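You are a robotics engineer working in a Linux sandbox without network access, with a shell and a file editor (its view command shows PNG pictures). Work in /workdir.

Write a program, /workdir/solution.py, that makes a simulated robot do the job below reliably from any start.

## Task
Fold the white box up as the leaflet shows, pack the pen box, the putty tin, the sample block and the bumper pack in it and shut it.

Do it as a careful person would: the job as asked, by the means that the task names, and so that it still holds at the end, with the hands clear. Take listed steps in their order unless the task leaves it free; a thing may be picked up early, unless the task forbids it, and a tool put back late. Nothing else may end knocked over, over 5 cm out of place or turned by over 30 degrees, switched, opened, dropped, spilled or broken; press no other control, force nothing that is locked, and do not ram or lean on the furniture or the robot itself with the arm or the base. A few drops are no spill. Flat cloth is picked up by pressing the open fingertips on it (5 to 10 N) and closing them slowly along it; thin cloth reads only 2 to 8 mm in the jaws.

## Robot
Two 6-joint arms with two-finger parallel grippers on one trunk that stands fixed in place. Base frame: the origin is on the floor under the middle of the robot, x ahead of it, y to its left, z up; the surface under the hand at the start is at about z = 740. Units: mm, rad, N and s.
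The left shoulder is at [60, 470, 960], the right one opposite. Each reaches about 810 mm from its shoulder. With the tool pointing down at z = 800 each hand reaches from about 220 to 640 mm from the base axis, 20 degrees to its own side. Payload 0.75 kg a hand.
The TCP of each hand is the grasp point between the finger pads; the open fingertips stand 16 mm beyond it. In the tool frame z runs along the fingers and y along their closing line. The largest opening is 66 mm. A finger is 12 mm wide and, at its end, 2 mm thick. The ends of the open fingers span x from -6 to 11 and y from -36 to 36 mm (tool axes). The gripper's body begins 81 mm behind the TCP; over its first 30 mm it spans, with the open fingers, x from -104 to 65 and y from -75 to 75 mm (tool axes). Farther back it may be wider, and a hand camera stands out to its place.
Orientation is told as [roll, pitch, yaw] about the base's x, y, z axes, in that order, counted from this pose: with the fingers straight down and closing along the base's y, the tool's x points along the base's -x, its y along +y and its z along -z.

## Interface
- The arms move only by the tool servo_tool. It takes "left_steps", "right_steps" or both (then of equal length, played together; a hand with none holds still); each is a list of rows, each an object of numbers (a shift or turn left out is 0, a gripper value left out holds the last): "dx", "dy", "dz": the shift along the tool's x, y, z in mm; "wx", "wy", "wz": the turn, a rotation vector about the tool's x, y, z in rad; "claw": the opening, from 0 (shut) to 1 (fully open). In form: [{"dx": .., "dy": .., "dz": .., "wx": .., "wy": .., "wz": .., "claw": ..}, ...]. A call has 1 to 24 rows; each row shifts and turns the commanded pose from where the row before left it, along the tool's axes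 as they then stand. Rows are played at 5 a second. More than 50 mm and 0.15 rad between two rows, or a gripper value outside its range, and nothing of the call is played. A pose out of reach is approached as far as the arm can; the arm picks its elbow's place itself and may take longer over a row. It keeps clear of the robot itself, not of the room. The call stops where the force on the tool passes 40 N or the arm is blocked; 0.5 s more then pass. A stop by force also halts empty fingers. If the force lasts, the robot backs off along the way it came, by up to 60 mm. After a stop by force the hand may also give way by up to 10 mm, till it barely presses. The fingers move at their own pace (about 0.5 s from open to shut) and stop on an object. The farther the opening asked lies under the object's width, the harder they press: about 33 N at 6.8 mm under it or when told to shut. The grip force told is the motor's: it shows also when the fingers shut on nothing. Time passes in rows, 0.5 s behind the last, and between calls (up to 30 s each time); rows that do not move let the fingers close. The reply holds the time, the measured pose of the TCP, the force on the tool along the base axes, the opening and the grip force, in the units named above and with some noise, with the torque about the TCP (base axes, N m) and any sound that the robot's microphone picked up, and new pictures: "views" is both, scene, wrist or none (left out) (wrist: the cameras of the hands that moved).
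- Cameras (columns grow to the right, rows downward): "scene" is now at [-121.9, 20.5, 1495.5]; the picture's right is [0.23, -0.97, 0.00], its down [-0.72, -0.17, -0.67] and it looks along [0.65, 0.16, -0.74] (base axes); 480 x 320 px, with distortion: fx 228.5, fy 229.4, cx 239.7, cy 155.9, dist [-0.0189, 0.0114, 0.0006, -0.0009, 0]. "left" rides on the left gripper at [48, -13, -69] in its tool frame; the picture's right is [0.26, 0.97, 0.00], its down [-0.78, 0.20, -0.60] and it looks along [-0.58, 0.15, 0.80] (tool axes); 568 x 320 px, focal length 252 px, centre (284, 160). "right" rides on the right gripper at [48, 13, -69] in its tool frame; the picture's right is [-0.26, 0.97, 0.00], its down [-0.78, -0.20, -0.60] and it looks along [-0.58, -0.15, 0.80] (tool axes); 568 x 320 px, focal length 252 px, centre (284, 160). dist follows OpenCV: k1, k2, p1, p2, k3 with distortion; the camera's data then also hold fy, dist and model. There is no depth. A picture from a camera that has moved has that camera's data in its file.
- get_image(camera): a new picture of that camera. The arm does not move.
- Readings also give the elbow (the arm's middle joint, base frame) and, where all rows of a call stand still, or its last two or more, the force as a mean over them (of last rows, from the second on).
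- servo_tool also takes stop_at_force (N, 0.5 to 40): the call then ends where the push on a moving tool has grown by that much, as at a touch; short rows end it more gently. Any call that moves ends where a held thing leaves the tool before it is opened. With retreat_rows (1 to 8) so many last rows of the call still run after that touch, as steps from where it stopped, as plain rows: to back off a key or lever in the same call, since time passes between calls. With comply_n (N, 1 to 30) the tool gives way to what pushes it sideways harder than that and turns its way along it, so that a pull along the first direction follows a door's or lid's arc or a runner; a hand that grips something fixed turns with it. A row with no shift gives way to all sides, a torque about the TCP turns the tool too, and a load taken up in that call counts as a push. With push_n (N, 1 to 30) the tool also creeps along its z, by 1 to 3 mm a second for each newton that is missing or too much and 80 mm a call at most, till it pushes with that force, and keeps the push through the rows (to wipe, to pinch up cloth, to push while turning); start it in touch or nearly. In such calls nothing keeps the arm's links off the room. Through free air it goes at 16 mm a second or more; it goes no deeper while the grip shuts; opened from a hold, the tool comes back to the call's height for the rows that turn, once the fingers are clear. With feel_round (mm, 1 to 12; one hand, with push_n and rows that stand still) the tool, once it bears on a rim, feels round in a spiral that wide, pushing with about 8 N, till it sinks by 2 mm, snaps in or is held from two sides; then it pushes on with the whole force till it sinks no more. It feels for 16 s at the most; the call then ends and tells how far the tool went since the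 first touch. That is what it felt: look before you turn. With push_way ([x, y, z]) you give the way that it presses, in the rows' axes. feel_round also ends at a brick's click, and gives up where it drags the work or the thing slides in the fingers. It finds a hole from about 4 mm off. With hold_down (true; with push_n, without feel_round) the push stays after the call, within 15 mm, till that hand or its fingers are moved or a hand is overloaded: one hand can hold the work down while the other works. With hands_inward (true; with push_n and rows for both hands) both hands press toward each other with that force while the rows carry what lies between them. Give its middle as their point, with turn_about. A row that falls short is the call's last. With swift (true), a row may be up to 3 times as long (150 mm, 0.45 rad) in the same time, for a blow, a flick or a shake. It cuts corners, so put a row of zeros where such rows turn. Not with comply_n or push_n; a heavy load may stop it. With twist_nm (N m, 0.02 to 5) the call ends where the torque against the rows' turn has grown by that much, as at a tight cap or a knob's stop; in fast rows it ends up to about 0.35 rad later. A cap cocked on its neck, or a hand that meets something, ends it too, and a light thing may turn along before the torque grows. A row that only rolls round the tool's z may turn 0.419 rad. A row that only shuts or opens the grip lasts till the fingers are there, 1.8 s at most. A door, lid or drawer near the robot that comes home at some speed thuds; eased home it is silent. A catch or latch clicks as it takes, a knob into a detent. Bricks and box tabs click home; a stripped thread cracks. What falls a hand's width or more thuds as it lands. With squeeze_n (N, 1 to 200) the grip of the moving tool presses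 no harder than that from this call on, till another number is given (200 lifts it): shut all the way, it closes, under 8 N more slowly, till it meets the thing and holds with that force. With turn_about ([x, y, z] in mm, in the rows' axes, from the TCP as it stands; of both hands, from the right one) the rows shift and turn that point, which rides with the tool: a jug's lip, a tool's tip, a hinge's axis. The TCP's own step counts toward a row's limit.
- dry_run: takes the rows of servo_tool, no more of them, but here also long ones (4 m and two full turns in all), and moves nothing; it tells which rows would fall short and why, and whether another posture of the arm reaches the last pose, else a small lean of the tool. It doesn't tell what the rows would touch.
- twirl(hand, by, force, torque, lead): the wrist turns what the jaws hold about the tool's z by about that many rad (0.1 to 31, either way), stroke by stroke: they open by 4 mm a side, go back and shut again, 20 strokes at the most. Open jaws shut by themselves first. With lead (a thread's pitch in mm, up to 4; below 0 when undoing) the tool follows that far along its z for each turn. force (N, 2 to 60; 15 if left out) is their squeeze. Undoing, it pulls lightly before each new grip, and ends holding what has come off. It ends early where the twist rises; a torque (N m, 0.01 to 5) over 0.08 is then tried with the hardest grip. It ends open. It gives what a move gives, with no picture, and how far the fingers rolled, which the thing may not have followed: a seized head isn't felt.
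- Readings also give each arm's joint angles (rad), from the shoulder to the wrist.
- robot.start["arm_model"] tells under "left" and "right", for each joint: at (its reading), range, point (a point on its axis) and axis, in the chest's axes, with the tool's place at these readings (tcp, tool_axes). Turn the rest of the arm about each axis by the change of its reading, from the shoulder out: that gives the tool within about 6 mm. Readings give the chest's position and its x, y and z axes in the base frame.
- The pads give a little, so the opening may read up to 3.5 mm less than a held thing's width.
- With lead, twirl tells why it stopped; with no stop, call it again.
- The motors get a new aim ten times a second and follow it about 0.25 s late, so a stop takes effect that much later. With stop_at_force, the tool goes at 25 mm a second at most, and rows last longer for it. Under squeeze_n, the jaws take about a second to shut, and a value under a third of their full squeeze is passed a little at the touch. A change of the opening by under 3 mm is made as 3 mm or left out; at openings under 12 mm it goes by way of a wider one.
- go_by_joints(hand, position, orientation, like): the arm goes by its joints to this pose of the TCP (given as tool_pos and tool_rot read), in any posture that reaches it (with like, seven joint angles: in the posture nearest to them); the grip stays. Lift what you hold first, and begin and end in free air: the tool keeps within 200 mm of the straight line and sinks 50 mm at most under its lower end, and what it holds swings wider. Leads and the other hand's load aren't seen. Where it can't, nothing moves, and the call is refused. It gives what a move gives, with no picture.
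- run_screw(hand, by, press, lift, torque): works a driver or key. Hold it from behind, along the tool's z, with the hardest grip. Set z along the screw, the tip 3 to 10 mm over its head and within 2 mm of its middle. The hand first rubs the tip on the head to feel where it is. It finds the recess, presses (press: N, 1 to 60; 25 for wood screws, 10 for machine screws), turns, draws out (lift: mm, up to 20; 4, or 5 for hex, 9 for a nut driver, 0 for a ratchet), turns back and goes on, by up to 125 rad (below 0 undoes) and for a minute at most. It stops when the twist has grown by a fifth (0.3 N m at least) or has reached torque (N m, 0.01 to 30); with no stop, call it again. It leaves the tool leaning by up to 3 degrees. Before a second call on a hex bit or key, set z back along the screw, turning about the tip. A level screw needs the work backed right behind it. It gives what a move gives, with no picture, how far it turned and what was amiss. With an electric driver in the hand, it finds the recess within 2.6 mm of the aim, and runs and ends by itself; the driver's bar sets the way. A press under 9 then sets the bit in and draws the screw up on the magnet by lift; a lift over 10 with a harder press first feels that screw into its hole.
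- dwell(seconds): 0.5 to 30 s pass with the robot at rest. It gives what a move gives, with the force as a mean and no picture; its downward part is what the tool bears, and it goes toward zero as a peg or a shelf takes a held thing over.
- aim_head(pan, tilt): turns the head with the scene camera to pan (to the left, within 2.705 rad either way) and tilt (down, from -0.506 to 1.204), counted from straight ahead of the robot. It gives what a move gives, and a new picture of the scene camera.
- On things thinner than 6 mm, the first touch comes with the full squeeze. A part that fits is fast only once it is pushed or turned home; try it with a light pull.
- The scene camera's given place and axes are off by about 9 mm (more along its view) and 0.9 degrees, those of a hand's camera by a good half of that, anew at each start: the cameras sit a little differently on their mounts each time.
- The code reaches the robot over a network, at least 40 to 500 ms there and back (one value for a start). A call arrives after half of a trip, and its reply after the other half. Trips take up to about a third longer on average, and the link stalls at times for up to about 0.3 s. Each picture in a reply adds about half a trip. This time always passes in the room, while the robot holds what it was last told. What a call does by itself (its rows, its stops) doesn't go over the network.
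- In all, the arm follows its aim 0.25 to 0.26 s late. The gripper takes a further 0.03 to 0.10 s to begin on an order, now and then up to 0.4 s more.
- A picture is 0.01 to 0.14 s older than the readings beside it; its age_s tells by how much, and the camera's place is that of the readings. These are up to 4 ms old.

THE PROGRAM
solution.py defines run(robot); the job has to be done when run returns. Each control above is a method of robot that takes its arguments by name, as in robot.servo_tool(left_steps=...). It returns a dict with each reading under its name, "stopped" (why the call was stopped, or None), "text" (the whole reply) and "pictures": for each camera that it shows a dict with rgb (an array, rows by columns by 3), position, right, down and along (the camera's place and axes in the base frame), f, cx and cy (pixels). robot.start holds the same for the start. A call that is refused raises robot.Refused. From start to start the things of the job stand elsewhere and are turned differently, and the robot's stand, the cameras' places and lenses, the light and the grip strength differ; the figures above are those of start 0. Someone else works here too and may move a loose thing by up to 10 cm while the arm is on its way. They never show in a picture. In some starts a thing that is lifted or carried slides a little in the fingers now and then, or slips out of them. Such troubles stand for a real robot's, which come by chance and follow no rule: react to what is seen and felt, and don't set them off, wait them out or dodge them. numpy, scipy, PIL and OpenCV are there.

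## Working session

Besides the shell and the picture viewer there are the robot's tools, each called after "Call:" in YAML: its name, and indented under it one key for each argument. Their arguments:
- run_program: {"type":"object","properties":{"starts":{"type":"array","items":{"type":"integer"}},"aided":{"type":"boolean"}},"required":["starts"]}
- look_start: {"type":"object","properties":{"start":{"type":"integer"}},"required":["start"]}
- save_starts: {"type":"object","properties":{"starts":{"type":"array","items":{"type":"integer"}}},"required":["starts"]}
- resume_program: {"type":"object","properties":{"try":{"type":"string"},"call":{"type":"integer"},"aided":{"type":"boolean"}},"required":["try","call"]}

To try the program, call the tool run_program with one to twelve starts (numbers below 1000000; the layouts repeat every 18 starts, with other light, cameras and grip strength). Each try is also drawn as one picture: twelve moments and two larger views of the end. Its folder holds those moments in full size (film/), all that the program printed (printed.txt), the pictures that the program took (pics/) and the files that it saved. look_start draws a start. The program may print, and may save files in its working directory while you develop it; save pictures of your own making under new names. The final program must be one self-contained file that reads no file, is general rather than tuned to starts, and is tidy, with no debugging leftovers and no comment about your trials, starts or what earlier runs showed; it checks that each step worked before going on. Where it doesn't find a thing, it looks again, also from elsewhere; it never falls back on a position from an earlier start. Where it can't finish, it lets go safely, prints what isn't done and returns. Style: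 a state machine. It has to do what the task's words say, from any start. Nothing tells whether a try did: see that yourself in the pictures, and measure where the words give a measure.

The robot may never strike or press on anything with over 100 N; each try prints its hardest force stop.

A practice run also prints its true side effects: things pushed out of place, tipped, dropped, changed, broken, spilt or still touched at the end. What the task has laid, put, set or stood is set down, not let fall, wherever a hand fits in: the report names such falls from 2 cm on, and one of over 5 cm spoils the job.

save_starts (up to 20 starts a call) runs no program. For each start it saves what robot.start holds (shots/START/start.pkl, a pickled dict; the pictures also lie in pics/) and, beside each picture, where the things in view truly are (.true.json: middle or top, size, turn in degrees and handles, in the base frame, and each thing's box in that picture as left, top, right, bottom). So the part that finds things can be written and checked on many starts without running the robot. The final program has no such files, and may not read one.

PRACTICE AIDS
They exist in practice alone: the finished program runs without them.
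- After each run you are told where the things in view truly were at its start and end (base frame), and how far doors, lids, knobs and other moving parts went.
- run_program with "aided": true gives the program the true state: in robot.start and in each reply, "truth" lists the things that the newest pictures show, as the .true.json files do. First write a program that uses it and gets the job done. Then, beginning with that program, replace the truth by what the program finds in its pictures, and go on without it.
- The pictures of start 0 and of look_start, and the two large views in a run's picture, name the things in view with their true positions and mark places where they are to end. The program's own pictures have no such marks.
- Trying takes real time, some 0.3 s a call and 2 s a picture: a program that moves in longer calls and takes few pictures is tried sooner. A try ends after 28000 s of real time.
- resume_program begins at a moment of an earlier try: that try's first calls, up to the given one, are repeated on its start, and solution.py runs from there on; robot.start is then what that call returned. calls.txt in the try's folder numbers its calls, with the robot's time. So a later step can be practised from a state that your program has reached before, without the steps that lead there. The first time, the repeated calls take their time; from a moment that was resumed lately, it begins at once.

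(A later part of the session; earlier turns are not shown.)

```bash
cd /workdir; ls; wc -l src/*; ls dev; cat src/10_geometry.py src/20_rig.py
```

```text
dev
old
pics
runs
shots
solution.py
src
start0
  215 src/10_geometry.py
  184 src/20_rig.py
  109 src/30_box.py
   33 src/35_things.py
  203 src/40_vision.py
   85 src/42_tracking.py
  172 src/50_planning.py
   76 src/60_job.py
  193 src/65_folds.py
  450 src/70_states.py
  125 src/75_packing.py
   35 src/80_main.py
 1880 total
aided.py
anvil.py
bad.py
build.py
calx.py
clamp.py
close.py
diag.py
dry.py
e.py
e2.py
fit0.pkl
fit0.py
fit1.pkl
fit1.py
fit2.py
fit3.py
fit4.py
fitk.py
fitk2.py
fitk3.py
harness.py
kin_check.py
last.sh
lib0.py
lib1.py
lib2.py
load.py
log.sh
map1.py
off.py
plot.py
pry.py
rec.py
roof.py
show.py
shut.py
sub.py
sum.sh
t1.py
t2.py
t3.py
t4.py
t5.py
tops.py
trk.py
twist.py
wings.py
x1.py
"""Fold the white box, pack the four things in it and shut it."""
import collections
import contextlib
import dataclasses
import functools
import itertools

import cv2
import numpy as np
from scipy.spatial.transform import Rotation

# ---------------------------------------------------------------- geometry

TABLE = 740.0
UP = np.array([0.0, 0.0, 1.0])
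SLACK = np.zeros(3)
DOWNWARD = np.diag([-1.0, 1.0, -1.0])
rad, deg, norm = np.radians, np.degrees, np.linalg.norm


class Trouble(Exception):
    """A step could not be done."""


class Stopped(Trouble):
    """The robot ended a move early."""


class Slipped(Stopped):
    """What was in the jaws has left them."""


def vec(*values):
    return np.array(values, float)


def unit(v):
    v = np.asarray(v, float)
    return v / (norm(v, axis=-1, keepdims=True) + 1e-12)


def wrap(angle):
    return (angle + np.pi) % (2 * np.pi) - np.pi


def rot_y(angle):
    c, s = np.cos(angle), np.sin(angle)
    return np.array([[c, 0, s], [0, 1, 0], [-s, 0, c]])


def rot_z(angle):
    c, s = np.cos(angle), np.sin(angle)
    return np.array([[c, -s, 0], [s, c, 0], [0, 0, 1]])


def turn(w):
    """The rotation matrix of a rotation vector."""
    angle = np.sqrt(w[0] ** 2 + w[1] ** 2 + w[2] ** 2) + 1e-12
    k = np.array([[0, -w[2], w[1]], [w[2], 0, -w[0]], [-w[1], w[0], 0]]) / angle
    return np.eye(3) + np.sin(angle) * k + (1 - np.cos(angle)) * k @ k


def rotvec(matrix):
    return Rotation.from_matrix(matrix).as_rotvec()


def frame(z, y):
    """Axes with this z, and a y as near to the given one as it can be."""
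    z = unit(z)
    y = unit(y - z * np.dot(y, z))
    return np.column_stack([np.cross(y, z), y, z])


class Pose:
    """A rigid motion: calling it moves points, @ chains two."""

    def __init__(self, p=(0, 0, 0), R=np.eye(3)):
        self.p, self.R = np.asarray(p, float), R

    def __call__(self, points):
        return np.asarray(points, float) @ self.R.T + self.p

    def __matmul__(self, other):
        return Pose(self.R @ other.p + self.p, self.R @ other.R)

    def back(self, points):
        return (np.asarray(points, float) - self.p) @ self.R

    def inverse(self):
        return Pose(-self.p @ self.R, self.R.T)

    def shifted(self, by):
        return Pose(self.p + by, self.R)

    def toward(self, other, part):
        return Pose(self.p + part * (other.p - self.p), self.R @ turn(part * rotvec(self.R.T @ other.R)))


def about(pivot, w):
    """The turn by the rotation vector w about a point."""
    R = turn(w)
    return Pose(pivot - R @ pivot, R)


# ---------------------------------------------------------------- the arms' build

SIDE = {"left": 1.0, "right": -1.0}
SHOULDER = {hand: vec(60, 470 * side, 960) for hand, side in SIDE.items()}
UPPER_ARM, FOREARM, HAND = vec(59.5, 0, 300), 300.05, 199.75
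JOINT_LOW = vec(-3.0, -1.78, 0.33, -3.0, -1.79, -2.97)
JOINT_HIGH = vec(3.0, 1.20, 3.05, 3.0, 2.15, 2.97)
JAW = 66.0


def links(hand, q):
    """The elbow, the wrist and the tool's pose at these joint angles."""
    s = -SIDE[hand]
    R = rot_z(s * q[0]) @ rot_y(q[1])
    elbow = SHOULDER[hand] + R @ UPPER_ARM
    R = R @ rot_y(q[2])
    wrist = elbow + R[:, 2] * FOREARM
    R = R @ rot_z(s * q[3]) @ rot_y(q[4]) @ rot_z(s * q[5])
    return elbow, wrist, Pose(wrist + R[:, 2] * HAND, R)


def forward(hand, q):
    return links(hand, q)[2]


def postures(hand, pose):
    """The joint angles, wrist bent down and wrist bent up, that give a pose; none if it is too far."""
    s = -SIDE[hand]
    wrist = pose.p - pose.R[:, 2] * HAND - SHOULDER[hand]
    upper, kink = norm(UPPER_ARM), np.arctan2(UPPER_ARM[0], UPPER_ARM[2])
    cosine = (wrist @ wrist - upper ** 2 - FOREARM ** 2) / (2 * upper * FOREARM)
    if abs(cosine) > 1:
        return []
    bend, waist = np.arccos(cosine), np.arctan2(wrist[1], wrist[0])
    lean = (np.arctan2(np.hypot(wrist[0], wrist[1]), wrist[2]) - kink
            - np.arctan2(FOREARM * np.sin(bend), upper + FOREARM * cosine))
    M = (rot_z(waist) @ rot_y(lean + bend + kink)).T @ pose.R
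    return [vec(s * waist, lean, bend + kink, s * np.arctan2(k * M[1, 2], k * M[0, 2]),
                k * np.arccos(np.clip(M[2, 2], -1, 1)), s * np.arctan2(k * M[2, 1], -k * M[2, 0])) for k in (1, -1)]


def posture(hand, pose):
    return (postures(hand, pose) or [None])[0]


def nearest_posture(hand, pose, near):
    found = postures(hand, pose)
    return min(found, key=lambda q: abs(wrap(q - near)).sum()) if found else None


def in_range(q):
    return q is not None and bool((q > JOINT_LOW).all() and (q < JOINT_HIGH).all())


def gravity_load(q):
    """The torque of the arm's weight on each joint, in N m."""
    slope = q[1] + q[2]
    elbow = 3.44 * np.sin(slope) + 0.68 * (np.sin(slope) * np.cos(q[4]) + np.cos(slope) * np.sin(q[4]) * np.cos(q[3]))
    return vec(0, 6.1 * np.sin(q[1] + 0.166) + elbow, elbow, -0.68 * np.sin(slope) * np.sin(q[4]) * np.sin(q[3]),
               0.68 * (np.cos(slope) * np.sin(q[4]) + np.sin(slope) * np.cos(q[4]) * np.cos(q[3])), 0)


def levers(hand, q):
    """For each joint, how far the fingertips go as it turns, in metres a radian."""
    tips = np.array([forward(hand, q + step)(fingertip()) for step in np.eye(7, 6) * 1e-4])
    return (tips[:6] - tips[6]) * 10


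def fingertip(opening=0.0, side=0.0):
    """The middle of a finger's end in the tool's frame."""
    return vec(3.8, side * opening / 2, 15.9)


def low_corner(R, opening=0.0, side=0.0, normal=UP):
    """The corner of a finger's end that first meets a face with this normal when the tool has these axes."""
    x, y, _ = normal @ R
    across = np.clip(side - 2 * np.clip(10 * y, -1, 1), side - 1, side + 1) if side else -np.clip(20 * y, -2, 2)
    return fingertip(opening, side) + vec(-5 * np.clip(10 * x, -1, 1), 1.3 * across, 0)


@dataclasses.dataclass
class Key:
    """A moment of a stroke: the tool's pose, the jaws' opening, the fingertips' push and the box as it is then.

    What is None stays as it was."""
    pose: Pose
    opening: float = None
    push: np.ndarray = None
    box: object = None

    def but(self, **changes):
        return dataclasses.replace(self, **changes)

    def shifted(self, by):
        return self.but(pose=self.pose.shifted(by))

    def drawn(self, by):
        """Drawn back along the fingers."""
        return self.shifted(-by * self.pose.R[:, 2])


def tip_at(point, R, tip=fingertip(), opening=None, **more):
    """The key that puts a point of the hand at a place. Mirrored axes give the mirrored stroke."""
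    return Key(Pose(point - R @ tip, R * (1, np.sign(np.linalg.det(R)), 1)), opening, **more)


def leaning(hand, point, out, sideways=0.0, roll=0.0, swing=0.0):
    """Tool axes at a point, from angles in degrees: fingers down, leaning away from the shoulder and sideways."""
    away, s = point - SHOULDER[hand], SIDE[hand]
    return (rot_z(np.arctan2(away[1], away[0]) - s * rad(swing)) @ turn(rad(vec(s * sideways, -out, 0)))
            @ DOWNWARD @ rot_z(s * rad(roll)))


# ---------------------------------------------------------------- moving the arms

JOINT_PLAY = vec(4.6, 4.7, 7.8, 2.7, 1.8, 5.2) / 1000
PLAY_BY_LOAD = vec(0, 1.16, 0, 0, 0, 0) / 1000
JOINT_DROOP = vec(0, 2.9, 2.86, 13, 10, 0) / 1000
JOINT_STIFFNESS = vec(72, 275, 215, 72, 100, 22)


def rows_for(change):
    """How many rows a change of push needs: the arms are soft, so the command has far to go."""
    return int(norm(change * (1, 1, 0.4)) / 4) + 1


class Arm:
    """One arm: where it is wanted, what it was told, and how its readings differ from the truth."""

    def __init__(self, rig, name):
        self.rig, self.name = rig, name
        self.errors = np.zeros(14)    # six joint offsets, two sags, the camera's shift and turn on its mount
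        self.jaws = self.opening()    # the opening that was asked
        self.load = None
        self.forget(self.read_pose())

    def forget(self, told):
        """Begin anew from where the arm stands."""
        self.told = told
        self.q = self.drive = self.joints()
        self.lead = np.zeros(6)       # which way each joint last went
        self.push = SLACK             # the force that the fingertips are to press with
        self.holding = None           # the spot of the box that they hold down

    def read_pose(self):
        reply = self.rig.reply
        R = Rotation.from_euler("xyz", reply[self.name + "_tool_rot"]).as_matrix() @ DOWNWARD
        return Pose(reply[self.name + "_tool_pos"], R)

    def read_joints(self):
        return np.delete(self.rig.reply[self.name + "_joint angles"], 2)

    def opening(self):
        return self.rig.reply[self.name + "_opening"]

    def force(self):
        return np.array(self.rig.reply[self.name + "_ft_force"])

    def offsets(self, q, errors=None):
        errors = self.errors if errors is None else errors
        return errors[:6] + vec(0, errors[6] / 10, errors[7] / 4, 0, 0, 0) * gravity_load(q)

    def joints(self):
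        q = self.read_joints()
        return q + self.offsets(q)

    def pose(self):
        """Where the tool is."""
        return forward(self.name, self.joints())

    def aim(self):
        """Where the tool is wanted."""
        return forward(self.name, self.q)

    def key(self, **changes):
        return Key(self.aim(), **changes)

    def lag(self):
        """How far the fingertips are short of where they are wanted."""
        return self.aim()(fingertip()) - self.pose()(fingertip())

    def stiffness(self):
        """The force at the fingertips for each millimetre that they are held back."""
        lever = levers(self.name, self.q)
        return np.linalg.inv(1000 * lever.T @ (lever / JOINT_STIFFNESS[:, None]))

    def rows_to(self, q):
        """The row or two that take the arm to these true joint angles, with friction and droop made up for."""
        load = gravity_load(q)
        drive = q + levers(self.name, q) @ self.push / JOINT_STIFFNESS if self.push.any() else q
        free = vec(1, 0, 0, 1, 1, 1) if self.push[2] < -15 else 1    # bearing down hard, a change would overload
        self.lead = np.clip(self.lead + free * (drive - self.drive) / 0.001, -1, 1)
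        self.q, self.drive = q, drive
        goal = forward(self.name, drive - self.offsets(q) - JOINT_DROOP * load
                       + (JOINT_PLAY + PLAY_BY_LOAD * abs(load)) * self.lead)
        count = int(max(norm(goal.p - self.told.p) / 48, norm(rotvec(self.told.R.T @ goal.R)) / 0.145)) + 1
        rows = []
        for left in range(count, 0, -1):
            step = self.told.inverse() @ self.told.toward(goal, 1 / left)
            shift, w = step.p.round(1), rotvec(step.R).round(3)
            self.told = self.told @ Pose(shift, turn(w))
            rows.append(dict(zip(("dx", "dy", "dz", "wx", "wy", "wz"), map(float, [*shift, *w]))))
        return rows

    def line_to(self, pose, step, q):
        """Joint angles along a straight line from a posture to a pose."""
        here, path = forward(self.name, q), []
        count = int(max(norm(pose.p - here.p), 250 * norm(rotvec(here.R.T @ pose.R))) / step) + 1
        for i in range(1, count + 1):
            before, q = q, nearest_posture(self.name, here.toward(pose, i / count), q)
            if not in_range(q) or abs(q - before).max() > 0.7:
                raise Trouble(f"the {self.name} hand can't reach")
            path.append(q)
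        return path

    def swing(self, goal, start=None):
        """Joint angles on the direct way to a posture."""
        start = self.q if start is None else start
        marks = [forward(self.name, q) for q in np.linspace(start, goal, 9)]
        longest = max(max(norm(a.p - b.p) / 32, norm(rotvec(a.R.T @ b.R)) / 0.11) for a, b in zip(marks, marks[1:]))
        return list(np.linspace(start, goal, int(max(8 * longest, abs(goal - start).max() / 0.2)) + 2)[1:])


class Rig:
    """The robot with its two arms and its newest readings."""

    def __init__(self, robot):
        self.robot, self.reply, self.clicks = robot, robot.start, 0
        self.arms = {name: Arm(self, name) for name in SIDE}

    def call(self, control, **arguments):
        reply = getattr(self.robot, control)(**arguments)
        if "time" in reply:
            self.reply = reply
        self.clicks += sum(line.count("click") for line in reply["text"].splitlines() if "heard" in line)
        return reply

    def anchor(self, arm, pose):
        """Go to an absolute pose in free air, so that the commanded pose is known exactly."""
        self.call("go_by_joints", hand=arm.name, position=pose.p.tolist(),
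                  orientation=Rotation.from_matrix(pose.R @ DOWNWARD).as_euler("xyz").tolist(),
                  like=list(self.reply[arm.name + "_joint angles"]))
        arm.forget(pose)

    def play(self, arm, track, **how):
        """Play rows, each with its joint angles, its push and its opening."""
        track = collections.deque(track)
        while track:
            rows = []
            while track and len(rows) < 22:
                q, arm.push, opening = track.popleft()
                rows += arm.rows_to(q)
                if opening is not None and opening != arm.jaws:
                    arm.jaws, rows[-1]["claw"] = opening, float(np.clip(opening / JAW, 0, 1))
            stopped = self.call("servo_tool", **{arm.name + "_steps": rows}, **how)["stopped"]
            if stopped:
                arm.forget(arm.read_pose())
                arm.jaws = arm.opening()
                raise (Slipped if "left the tool" in stopped else Stopped)(stopped)

    def follow(self, arm, *keys, step=8.0, **how):
        """Move through keys in one go; the push and the opening change evenly from each to the next."""
        track = [(arm.q, arm.push, arm.jaws)]
        for key in keys:
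            q, push, opening = track[-1]
            more_push = SLACK if key.push is None else key.push - push
            more_opening = 0.0 if key.opening is None else key.opening - opening
            leg = arm.line_to(key.pose, step, q)
            leg += [leg[-1]] * (rows_for(more_push) - len(leg))
            stages = max(1, abs(more_opening) // 4)    # the jaws can't make smaller steps
            for i, q in enumerate(leg, 1):
                part = i / len(leg)
                track.append((q, push + part * more_push, opening + more_opening * np.ceil(part * stages) / stages))
        self.play(arm, track[1:], **how)

    def work(self, arm, *keys, most):
        """Go from key to key against a load, pushing the harder the more the last step fell short."""
        for key in keys:
            push = arm.push + 0.6 * arm.stiffness() @ arm.lag()
            self.follow(arm, key.but(push=push * min(1, most / (norm(push) + 1e-9))), step=12)

    def press(self, arm, force):
        """Bear down with a force, as the arm feels it."""
        for _ in range(3):
            change = np.clip(arm.force()[2] - force, -6, 10) * UP
            if norm(change) < 2.5:
                return
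            self.follow(arm, arm.key(push=arm.push + change))

    def grip(self, arm, opening, squeeze=200):
        """Move only the jaws."""
        self.play(arm, [(arm.q, arm.push, opening)] * 4, squeeze_n=squeeze)

    def wait(self, seconds):
        self.call("dwell", seconds=seconds)
```

```bash
cd /workdir; cat src/30_box.py src/35_things.py src/42_tracking.py
```

```text
# ---------------------------------------------------------------- the box

CARD = 741.2


def mirrored(half):
    return half + [(-x, y) for x, y in half[::-1]]


def box_panels():
    """Each panel's parent, crease point, crease axis and outline on the flat blank (y toward the lid)."""
    panels = {
        "base": (None, (91.5, 0), (0, 1), mirrored([(91.5, -96.5), (91.5, 96.5)])),
        "front": ("base", (0, -96.5), (-1, 0), mirrored([(93.8, -145.6), (93.8, -96.5)])),
        "rim": ("front", (0, -145.6), (-1, 0), mirrored([(89.3, -152.3), (89.3, -145.6)])),
        "inner": ("rim", (0, -152.3), (-1, 0), mirrored([(86.8, -197.6), (89.3, -152.3)])),
        "back": ("base", (0, 96.5), (1, 0), mirrored([(90.7, 96.5), (90.7, 145.8)])),
        "lid": ("back", (0, 145.8), (1, 0), mirrored([(87.3, 145.8), (87.3, 328.4)])),
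        "flap": ("lid", (0, 328.4), (1, 0), mirrored([(82.2, 328.4), (71, 369)])),
    }
    for s, which in ((1, "far "), (-1, "near ")):
        def sided(points):
            return [(s * x, y) for x, y in points[::s]]
        side = which + "side"
        panels[side] = ("base", (s * 91.5, 0), (0, -s), sided([(91.5, -93), (141, -93), (141, 93), (91.5, 93)]))
        panels[which + "front ear"] = (side, (s * 117, -93), (-1, 0), sided(
            [(95.3, -93), (95.3, -151.5), (129, -151.5), (139, -132), (139, -93)]))
        panels[which + "back ear"] = (side, (s * 117, 93), (1, 0), sided(
            [(93.5, 93), (139, 93), (138.5, 128.3), (127.8, 148.4), (93.5, 148.4)]))
        panels[which + "wing"] = ("lid", (s * 87.5, 237), (0, -s), sided(
            [(87.5, 150.8), (97, 154), (107, 163), (117, 177), (126.6, 196.4), (126.5, 305.7), (87.5, 321)]))
    return {name: (parent, vec(*pivot, 0), vec(*axis, 0), np.array([(x, y, 0.0) for x, y in outline]))
            for name, (parent, pivot, axis, outline) in panels.items()}


PANELS = box_panels()


class Box:
    """Where the box lies, whether its lid is to the left (side 1) or right (-1), and its creases' angles in degrees."""

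    def __init__(self, place, side, angles=None):
        self.place, self.side = np.array(place, float), side
        self.angles = dict.fromkeys(PANELS, 0.0)
        self.angles.update(angles or {})

    def pose(self):
        return Pose((*self.place[:2], CARD), rot_z(self.place[2]) * (1, self.side, 1))

    def folded(self, angles):
        return Box(self.place, self.side, {**self.angles, **angles})

    def moved(self, place):
        return Box(place, self.side, self.angles)

    def frames(self):
        """For each panel, the motion that takes the flat blank's points to where they are."""
        frames = {}
        for name, (parent, pivot, axis, _) in PANELS.items():
            frames[name] = (frames[parent] if parent else self.pose()) @ about(pivot, axis * rad(self.angles[name]))
        return frames

    def crease(self, name):
        """Axes on a panel's crease: x toward its parent, y along the crease, z off the parent's inner face."""
        parent, pivot, axis, _ = PANELS[name]
        return self.frames()[parent] @ Pose(pivot, frame(UP, axis))


def inside_by(outline, points):
    """How far points lie within a convex outline that runs anticlockwise; negative outside."""
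    along = unit(np.roll(outline, -1, 0) - outline)[:, :2]
    inward = along[:, ::-1] * (-1, 1)
    return (points[..., :2] @ inward.T - (outline[:, :2] * inward).sum(1)).min(-1)


def card_edges():
    """Points along the panels' edges: panel, place, direction, and the free width beside each (none at a crease)."""
    runs = []
    for name, (_, _, _, outline) in PANELS.items():
        runs += [(name, a, b, None) for a, b in zip(outline, np.roll(outline, -1, 0))]
    for x in (-69, 32.5):
        runs += [("base", vec(x, -86, 0), vec(x + 36.5, -86, 0), 4.5),
                 ("base", vec(x + 36.5, -90.5, 0), vec(x, -90.5, 0), 4.5)]
    found = []
    for name, a, b, gap in runs:
        along = unit(b - a)
        count = max(1, round(norm(b - a) / 5))
        for i in range(count):
            point = a + (b - a) * (i + 0.5) / count
            if point[1] < -197 and 34 < abs(point[0]) < 68:
                point[1] = -200.4
            beside = point + np.outer(np.arange(0.7, 30), np.cross(along, UP))
            covered = np.any([inside_by(panel[3], beside) > -0.2 for panel in PANELS.values()], 0)
            found.append((name, point, along, gap or (float(covered.argmax()) if covered.any() else 99.0)))
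    return [np.array(column) for column in zip(*found)]


EDGE_PANEL, EDGE_POINT, EDGE_ALONG, EDGE_FREE = card_edges()
EDGES_OF = {name: np.flatnonzero(EDGE_PANEL == name) for name in PANELS}


def placed(frames, flat=EDGE_POINT):
    """Where points that belong to the edges are."""
    points = np.empty_like(flat)
    for name, rows in EDGES_OF.items():
        points[..., rows, :] = frames[name](flat[..., rows, :])
    return points


# ---------------------------------------------------------------- the things

SIZES = {"sample block": vec(75, 45, 19), "bumper pack": vec(60, 40, 20),
         "pen box": vec(115, 20, 20), "putty tin": vec(50, 50, 20)}


class Thing:
    """One of the things to pack. Its pose is that of its middle, with x along its length."""

    def __init__(self, name, pose):
        self.name, self.pose, self.size = name, pose, SIZES[name]
        self.round = name == "putty tin"

    def distance(self, points):
        return norm(np.maximum(abs(self.pose.back(points)) - self.size / 2, 0), axis=-1)

    def rim(self, level=1.0):
        """Points round its top (level 1) or its foot (level -1), anticlockwise."""
        if self.round:
            flat = np.array([(np.cos(a), np.sin(a)) for a in rad(np.arange(0, 360, 15))])
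        else:
            flat = vec((1, 1), (-1, 1), (-1, -1), (1, -1))
        return self.pose(np.column_stack([flat, np.full(len(flat), level)]) * self.size / 2)

    def balls(self):
        length, width, _ = self.size
        return np.array([(*self.pose((x, 0, 0)), 0.7 * width) for x in np.linspace(-1, 1, 5) * (length - width) / 2])


def lying(name, x, y, yaw, floor=TABLE):
    return Thing(name, Pose((x, y, floor + SIZES[name][2] / 2), rot_z(yaw)))


# ---------------------------------------------------------------- following the box as it folds

CREASES = list(PANELS)[1:]
ARRISES = np.stack([EDGE_POINT - 1.5 * UP, EDGE_POINT + 1.5 * UP])    # the edges of the card's outer and inner face
ARRIS_SHOWS = np.stack([(EDGE_FREE == 0) | (EDGE_FREE > 1), EDGE_FREE > 0])


def in_sight(eye, frames, points):
    """Whether no panel stands between the eye and each point."""
    clear = np.ones(len(points), bool)
    for name, placing in frames.items():
        start, ends = placing.back(eye), placing.back(points)
        face = 1.4 * np.sign(start[2])
        behind = np.flatnonzero(clear & ((ends[:, 2] - face) * (start[2] - face) < 0))
        rays = ends[behind] - start
        clear[behind] = inside_by(PANELS[name][3], start + rays * (face - start[2]) / rays[:, 2:]) < 0.2
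    return clear


class Outline:
    """The box's edges that a view should show, and how much the picture looks like an edge at and beside each."""

    def __init__(self, view, frames, reach):
        self.view, self.reach = view, reach
        points = placed(frames, ARRISES)
        pixels = view.project(points)
        self.shown = ARRIS_SHOWS & (view.camera.back(points)[..., 2] > 40) & (sample(view.hidden, pixels, 1) == 0)
        self.shown[self.shown] = in_sight(view.camera.p, frames, points[self.shown])
        self.pixels = pixels[self.shown]
        along = view.project(placed(frames, ARRISES + EDGE_ALONG)[self.shown]) - self.pixels
        self.normals = unit(along)[:, ::-1] * (1, -1)
        self.likeness = np.zeros((0, 2 * reach + 1))
        if len(along):
            lines = self.pixels[:, None] + self.normals[:, None] * np.arange(-reach - 0.5, reach + 1)[:, None]
            profile = np.mean([sample(view.shades, lines + k * unit(along)[:, None]) for k in (-2, 0, 2)], 0)
            likeness = np.log1p((np.diff(profile, axis=1) ** 2).sum(2) / P.r0 ** 2) / 2 - P.c
            blind = sample(view.hidden, lines[:, 1:], 1) > 0
            self.likeness = np.where(blind, 0, likeness) * np.minimum(norm(along, axis=1), P.cap)[:, None]

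    def shifts(self, points):
        """How many pixels each edge would lie to its side if the edges were at these points."""
        return ((self.view.project(points[self.shown]) - self.pixels) * self.normals).sum(1)


class P: r0=0.02; c=0.6; cap=1.0; w=0.2; chroma=2.0; loose=2.0; wide=10


def track(views, box, creases):
    """Fit the box to pictures, from where it is thought to be. The creases that are named may be far off."""
    prior = np.r_[box.place, [box.angles[name] for name in CREASES]]
    spread = np.r_[5, 5, 0.025, [P.wide if name in creases else P.loose for name in CREASES]]
    chance = np.random.default_rng(0)

    def shaped(x):
        return Box(x[:3], box.side, dict(zip(CREASES, x[3:])))

    def doubt(x):
        return 4 * np.log1p(((x - prior) / spread) ** 2 / 8).sum(-1) + (np.minimum(x[..., 3:] + 1, 0) ** 2).sum(-1)

    def refine(x, reach):
        outlines = [Outline(view, shaped(x).frames(), reach) for view in views]
        likeness = P.w * np.vstack([outline.likeness for outline in outlines])
        nudged = [placed(shaped(x + step).frames(), ARRISES) for step in np.diag(spread / 100)]
        slopes = 100 * np.vstack([np.array([outline.shifts(points) for points in nudged]).T for outline in outlines])
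        unsure = np.linalg.cholesky(np.linalg.inv(np.eye(len(x)) + 0.01 * slopes.T @ slopes))
        move = np.zeros(len(x))
        for way in 2 * [*np.eye(len(x))] + [*unit(chance.normal(size=(40, len(x))) @ unsure.T)] + [*np.eye(len(x))]:
            rows = np.flatnonzero(abs(slopes @ way) > 1e-6)
            trials = move + np.outer(np.linspace(-1, 1, 31) * abs(np.linspace(-1, 1, 31)) * reach / 8, way)
            spots = np.clip(trials @ slopes[rows].T + reach, 0, 2 * reach - 0.01)
            whole, part = spots.astype(int), spots % 1
            scores = (likeness[rows, whole] * (1 - part) + likeness[rows, whole + 1] * part).sum(1)
            move = trials[np.argmax(scores - doubt(x + trials * spread))]
        return x + move * spread

    def score(x):
        frames = shaped(x).frames()
        return P.w * sum(Outline(view, frames, 0).likeness.sum() for view in views) - doubt(x)

    x = refine(prior, 20)
    for i in np.flatnonzero(np.isin(CREASES, creases)) + 3:
        x = max((np.r_[x[:i], angle, x[i + 1:]] for angle in [x[i], *range(0, 125, 3)]), key=score)
    return shaped(refine(refine(x, 10), 4))
```

```bash
cd /workdir; cat src/40_vision.py; cat dev/aided.py
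```

```text
# ---------------------------------------------------------------- seeing

ARM_ERRORS = vec(.012, .012, .012, .035, .02, .05, .005, .008, 5, 4, 5, .007, .007, .007)
HEAD_ERRORS = vec(6, 6, 9, .012, .012, .012)


def camera_mount(hand):
    s = -SIDE[hand]
    return Pose((47.9, 12.8 * s, -69), frame(vec(-0.5767, -0.1527 * s, 0.8025), vec(-0.7759, -0.2052 * s, -0.5966)))


def nudge(errors):
    return Pose(errors[:3], turn(errors[3:]))


class View:
    """A picture with its camera; arm is None for the scene camera."""

    def __init__(self, picture, arm, head_errors):
        self.arm, self.rgb = arm, np.asarray(picture["rgb"], np.uint8)
        self.focal = vec(picture["f"], picture.get("fy", picture["f"]))
        self.centre = vec(picture["cx"], picture["cy"]) - 0.5
        self.dist = picture.get("dist")
        self.given = Pose(picture["position"], frame(np.array(picture["along"]), np.array(picture["down"])))
        if arm:
            self.q, self.opening = arm.read_joints(), max(arm.opening(), 0.0)
        self.camera = self.true_camera(arm.errors if arm else head_errors)
        smooth = cv2.GaussianBlur(self.rgb.astype(np.float32), (0, 0), 0.8 if arm else 0.5)
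        self.blue, self.value = np.ascontiguousarray(smooth[..., 2]), smooth.max(2)
        self.paleness = smooth[..., 2] / (smooth[..., 0] + 1)
        logs = np.log(smooth + 8)
        self.shades = np.dstack([logs[..., 1], P.chroma * (logs[..., 2] - logs[..., 0])])
        self.bright = np.percentile(self.value, 95)
        size = 5 if arm else 2
        dark = cv2.morphologyEx(np.uint8(self.value < (0.3 if arm else 0.4) * self.bright), cv2.MORPH_OPEN,
                                np.ones((size + 1, size + 1)))
        self.hidden = cv2.dilate(dark, np.ones((2 * size + 1, 2 * size + 1)))

    def true_mount(self, errors):
        return camera_mount(self.arm.name) @ nudge(errors[8:])

    def true_camera(self, errors):
        if not self.arm:
            return self.given @ nudge(errors)
        return forward(self.arm.name, self.q + self.arm.offsets(self.q, errors)) @ self.true_mount(errors)

    def project(self, points, camera=None):
        local = (camera or self.camera).back(points)
        xy = local[..., :2] / np.maximum(local[..., 2:], 1.0)
        if self.dist is not None:
            k1, k2, p1, p2 = self.dist[:4]
            r2 = np.minimum((xy ** 2).sum(-1, keepdims=True), 4.0)
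            xy = (xy * (1 + k1 * r2 + k2 * r2 ** 2) + 2 * xy.prod(-1, keepdims=True) * (p1, p2)
                  + (r2 + 2 * xy ** 2) * (p2, p1))
        return xy * self.focal + self.centre


def sample(image, pixels, outside=0):
    pixels = np.clip(pixels, -1e4, 1e4).astype(np.float32)
    flat = pixels.ndim == 2
    pixels = pixels[None] if flat else pixels
    found = cv2.remap(image, pixels[..., 0], pixels[..., 1], cv2.INTER_LINEAR, borderValue=outside)
    return found[0] if flat else found


def find_steps(image, hidden, pixels, normals, reach, least):
    """Along each normal, where the picture darkens most: whether there is such a step, and its pixel."""
    offsets = np.arange(-reach - 2, reach + 3)
    lines = pixels[:, None] + normals[:, None] * offsets[:, None]
    profile = sample(image, lines)
    blind = sample(hidden, lines, 255) > 0
    blind = blind[:, :-2] | blind[:, 2:]
    fall = profile[:, :-2] - profile[:, 2:]
    k = np.argmax((fall * ~blind * (1 - 0.3 * (offsets[1:-1] / reach) ** 2))[:, 1:-1], 1) + 1
    rows = np.arange(len(k))
    a, b, c = fall[rows, k - 1], fall[rows, k], fall[rows, k + 1]
    shift = offsets[k + 1] + np.clip(0.5 * (a - c) / (a - 2 * b + c - 1e-6), -1, 1)
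    found = (b > least) & (b >= a) & (b >= c) & ~blind[rows, k] & ~blind[:, reach + 1]
    return found, pixels + normals * shift[:, None]


def solve(blocks, x, prior, spread, scale, rounds=3):
    """Robust Gauss-Newton. Each block is (indices of the unknowns that it depends on, function of x)."""
    x = x.copy()
    for _ in range(rounds):
        H, g = np.diag(spread ** -2.0), (x - prior) / spread ** 2
        for indices, misses in blocks:
            r = misses(x)
            if not len(r):
                continue
            J = np.empty((len(r), len(indices)))
            for column, i in enumerate(indices):
                moved = x.copy()
                moved[i] += spread[i] * 1e-3
                J[:, column] = (misses(moved) - r) / (spread[i] * 1e-3)
            weight = 0.15 / (scale ** 2 + r ** 2)
            H[np.ix_(indices, indices)] += J.T @ (J * weight[:, None])
            g[indices] += J.T @ (r * weight)
        x -= np.linalg.solve(H, g)
    return x, np.sqrt(np.diag(np.linalg.inv(H)))


def table_map(view, height, cell):
    """The picture laid out on a level plane, with each cell's place."""
    x, y = np.meshgrid(np.arange(0, 900, cell), np.arange(-750, 750, cell), indexing="ij")
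    places = np.dstack([x, y, np.full(x.shape, height)]).astype(float)
    return sample(view.rgb, view.project(places)).astype(np.float32), places


def find_blank(view):
    """The flat blank in a picture of the scene, or None."""
    cell = 5
    colour, places = table_map(view, CARD, cell)
    paleness = colour[..., 2] / (colour[..., 0] + 1)
    middle = (abs(places[..., 0] - 450) < 220) & (abs(places[..., 1]) < 420)
    white_level = np.percentile(colour[middle, 2], 95)
    lit = colour[..., 0] > 0.6 * white_level
    split = cv2.threshold(np.uint8(np.clip(paleness[middle & lit] * 200, 0, 255)), 0, 1, cv2.THRESH_OTSU)[0] / 200
    white = np.float32((paleness > split) & (colour[..., 2] > 0.78 * white_level))
    wood = np.float32(lit & (paleness <= split))
    half, best = 70, (0.0, None)
    pad = lambda image: np.pad(image, half)
    for yaw in rad(np.arange(-180, 180, 3)):
        shape = np.zeros((2 * half + 1, 2 * half + 1), np.float32)
        for _, _, _, outline in PANELS.values():
            corners = ((outline - (0, 85, 0)) @ rot_z(yaw).T)[:, 1::-1] / cell + half
            cv2.fillConvexPoly(shape, np.int32(corners * 16), 1.0, shift=4)
        border = cv2.dilate(shape, np.ones((7, 7))) - shape
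        score = (cv2.matchTemplate(pad(white - 2 * wood), shape, cv2.TM_CCORR)
                 - 2 * cv2.matchTemplate(pad(white), border, cv2.TM_CCORR)) / shape.sum()
        at = np.unravel_index(score.argmax(), score.shape)
        if score[at] > best[0]:
            x, y, _ = places[at] - rot_z(yaw) @ (0, 85, 0)
            best = (score[at], Box((x, y, yaw), 1) if np.cos(yaw) > 0 else Box((x, y, wrap(yaw + np.pi)), -1))
    return best[1] if best[0] > 0.35 else None


def edge_pixels(view, frames, camera=None):
    """The cut edges in a picture: pixels, outward normals, and how many pixels a millimetre of card covers."""
    pixels = view.project(placed(frames), camera)
    normals = unit(view.project(placed(frames, EDGE_POINT + EDGE_ALONG), camera) - pixels)[:, ::-1] * (1, -1)
    outward = view.project(placed(frames, EDGE_POINT + np.cross(EDGE_ALONG, UP)), camera) - pixels
    gain = (outward * normals).sum(1)
    return pixels, normals * np.sign(gain)[:, None], abs(gain)


def finger_edges(hand, opening):
    """Points on the fingers' outline as the hand's camera sees it, and the outline's direction there."""
    corners = np.array([(17.25, 18.22, -25), (8.85, 0.66, 15.9), (8.85, -0.11, 15.9), (-1.31, -0.11, 15.9),
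                        (-15.5, 3.7, -25)]) + (0, opening / 2, 0)
    points, along = [], []
    for s in (1, -1):
        for a, b, count in [(0, 1, 14), (2, 3, 6), (3, 4, 14)][:3 if opening > 40 else 1]:
            a, b = corners[a] * (1, s, 1), corners[b] * (1, s, 1)
            points += list(np.linspace(a, b, count + 2)[1:-1])
            along += [s * unit(b - a)] * count
    return np.array(points), np.array(along)


def calibrate(views, arms, box):
    """Fit the arms' and the cameras' errors and the flat blank's place to pictures of the blank and the fingers.

    Returns the scene camera's errors and the median miss in pixels."""
    spread = np.concatenate([(30, 30, 0.1), HEAD_ERRORS] + [ARM_ERRORS] * len(arms))
    prior = np.concatenate([box.place, np.zeros(len(spread) - 3)])
    share = {None: np.arange(3, 9), **{arm: 9 + 14 * i + np.arange(14) for i, arm in enumerate(arms)}}

    def blank_block(view, x, reach):
        own = share[view.arm]
        camera, frames = view.true_camera(x[own]), box.moved(x[:3]).frames()
        pixels, normals, gain = edge_pixels(view, frames, camera)
        found, seen = find_steps(view.blue, view.hidden, pixels, normals, reach, 0.08 * view.bright)
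        found &= (gain * EDGE_FREE > 4) & (camera.back(placed(frames))[:, 2] > 20)
        flat, normals, seen = EDGE_POINT[found] + 0.8 * UP, normals[found], seen[found]
        return np.r_[0:3, own], lambda x: (
            (view.project(box.moved(x[:3]).pose()(flat), view.true_camera(x[own])) - seen) * normals).sum(1)

    def finger_block(view, x, reach):
        own = share[view.arm]
        points, along = finger_edges(view.arm.name, view.opening)
        pixels = view.project(points, view.true_mount(x[own]))
        normals = unit(view.project(points + along, view.true_mount(x[own])) - pixels)[:, ::-1] * (1, -1)
        shade = np.minimum(view.value, (0.45 if reach > 4 else 1.0) * view.bright).astype(np.float32)
        found, seen = find_steps(shade, np.zeros_like(view.hidden), pixels, normals, reach, 0.08 * view.bright)
        points, normals, seen = points[found], normals[found], seen[found]
        return own[8:], lambda x: 0.5 * ((view.project(points, view.true_mount(x[own])) - seen) * normals).sum(1)

    x = prior.copy()
    for reach in (6, 4, 3):
        x, _ = solve([blank_block(view, x, reach) for view in views if not view.arm], x, prior, spread, reach / 4)
    for reach in (40, 32, 24, 16, 10, 6, 4):
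        blanks = [blank_block(view, x, reach if view.arm else 3) for view in views]
        fingers = [finger_block(view, x, reach) for view in views if view.arm]
        x, _ = solve(blanks + fingers, x, prior, spread, reach / 6)
    box.place = x[:3]
    for arm in arms:
        arm.errors = x[share[arm]]
        arm.q = arm.joints()
    worst = max(np.median(abs(np.concatenate([misses(x) for view, (_, misses) in zip(views, blanks)
                                              if view.arm is arm] + [[99.0]]))) for arm in arms)
    return x[3:9], worst
def track(views,box,creases):
    DEV.views[-1]['track']=([v.n for v in views],creases,pickled(box))
    b=gauged(true_box(box.side,set().union(*[v.fresh for v in views])));DEV.views[-1]['true']=pickled(b);return b
def find_leaflet(view,box): return Pose((max(box.place[0]+200,625),0,TABLE))
def _fb(self): v=self.view();self.box=track([v],self.box,())
Job.find_blank=_fb
def _ft(self):
    self.view();DEV.views[-1]['find']=1
    for n in SIZES: self.things[n]=true_thing(n)
Job.find_things=_ft
def _la(self,arm,name):
    self.travel(arm,viewpoint(arm,self.things[name].pose.p,self.obstacles(arm),220));self.view(arm);DEV.views[-1]['thing']=name
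    self.things[name]=true_thing(name);return self.things[name]
Job.look_at=_la
def _st(self,arm,thing):
    self.view(arm);DEV.views[-1]['check']=thing.name;return norm(true_thing(thing.name).pose.p-thing.pose.p)<3
Job.still_there=_st
```

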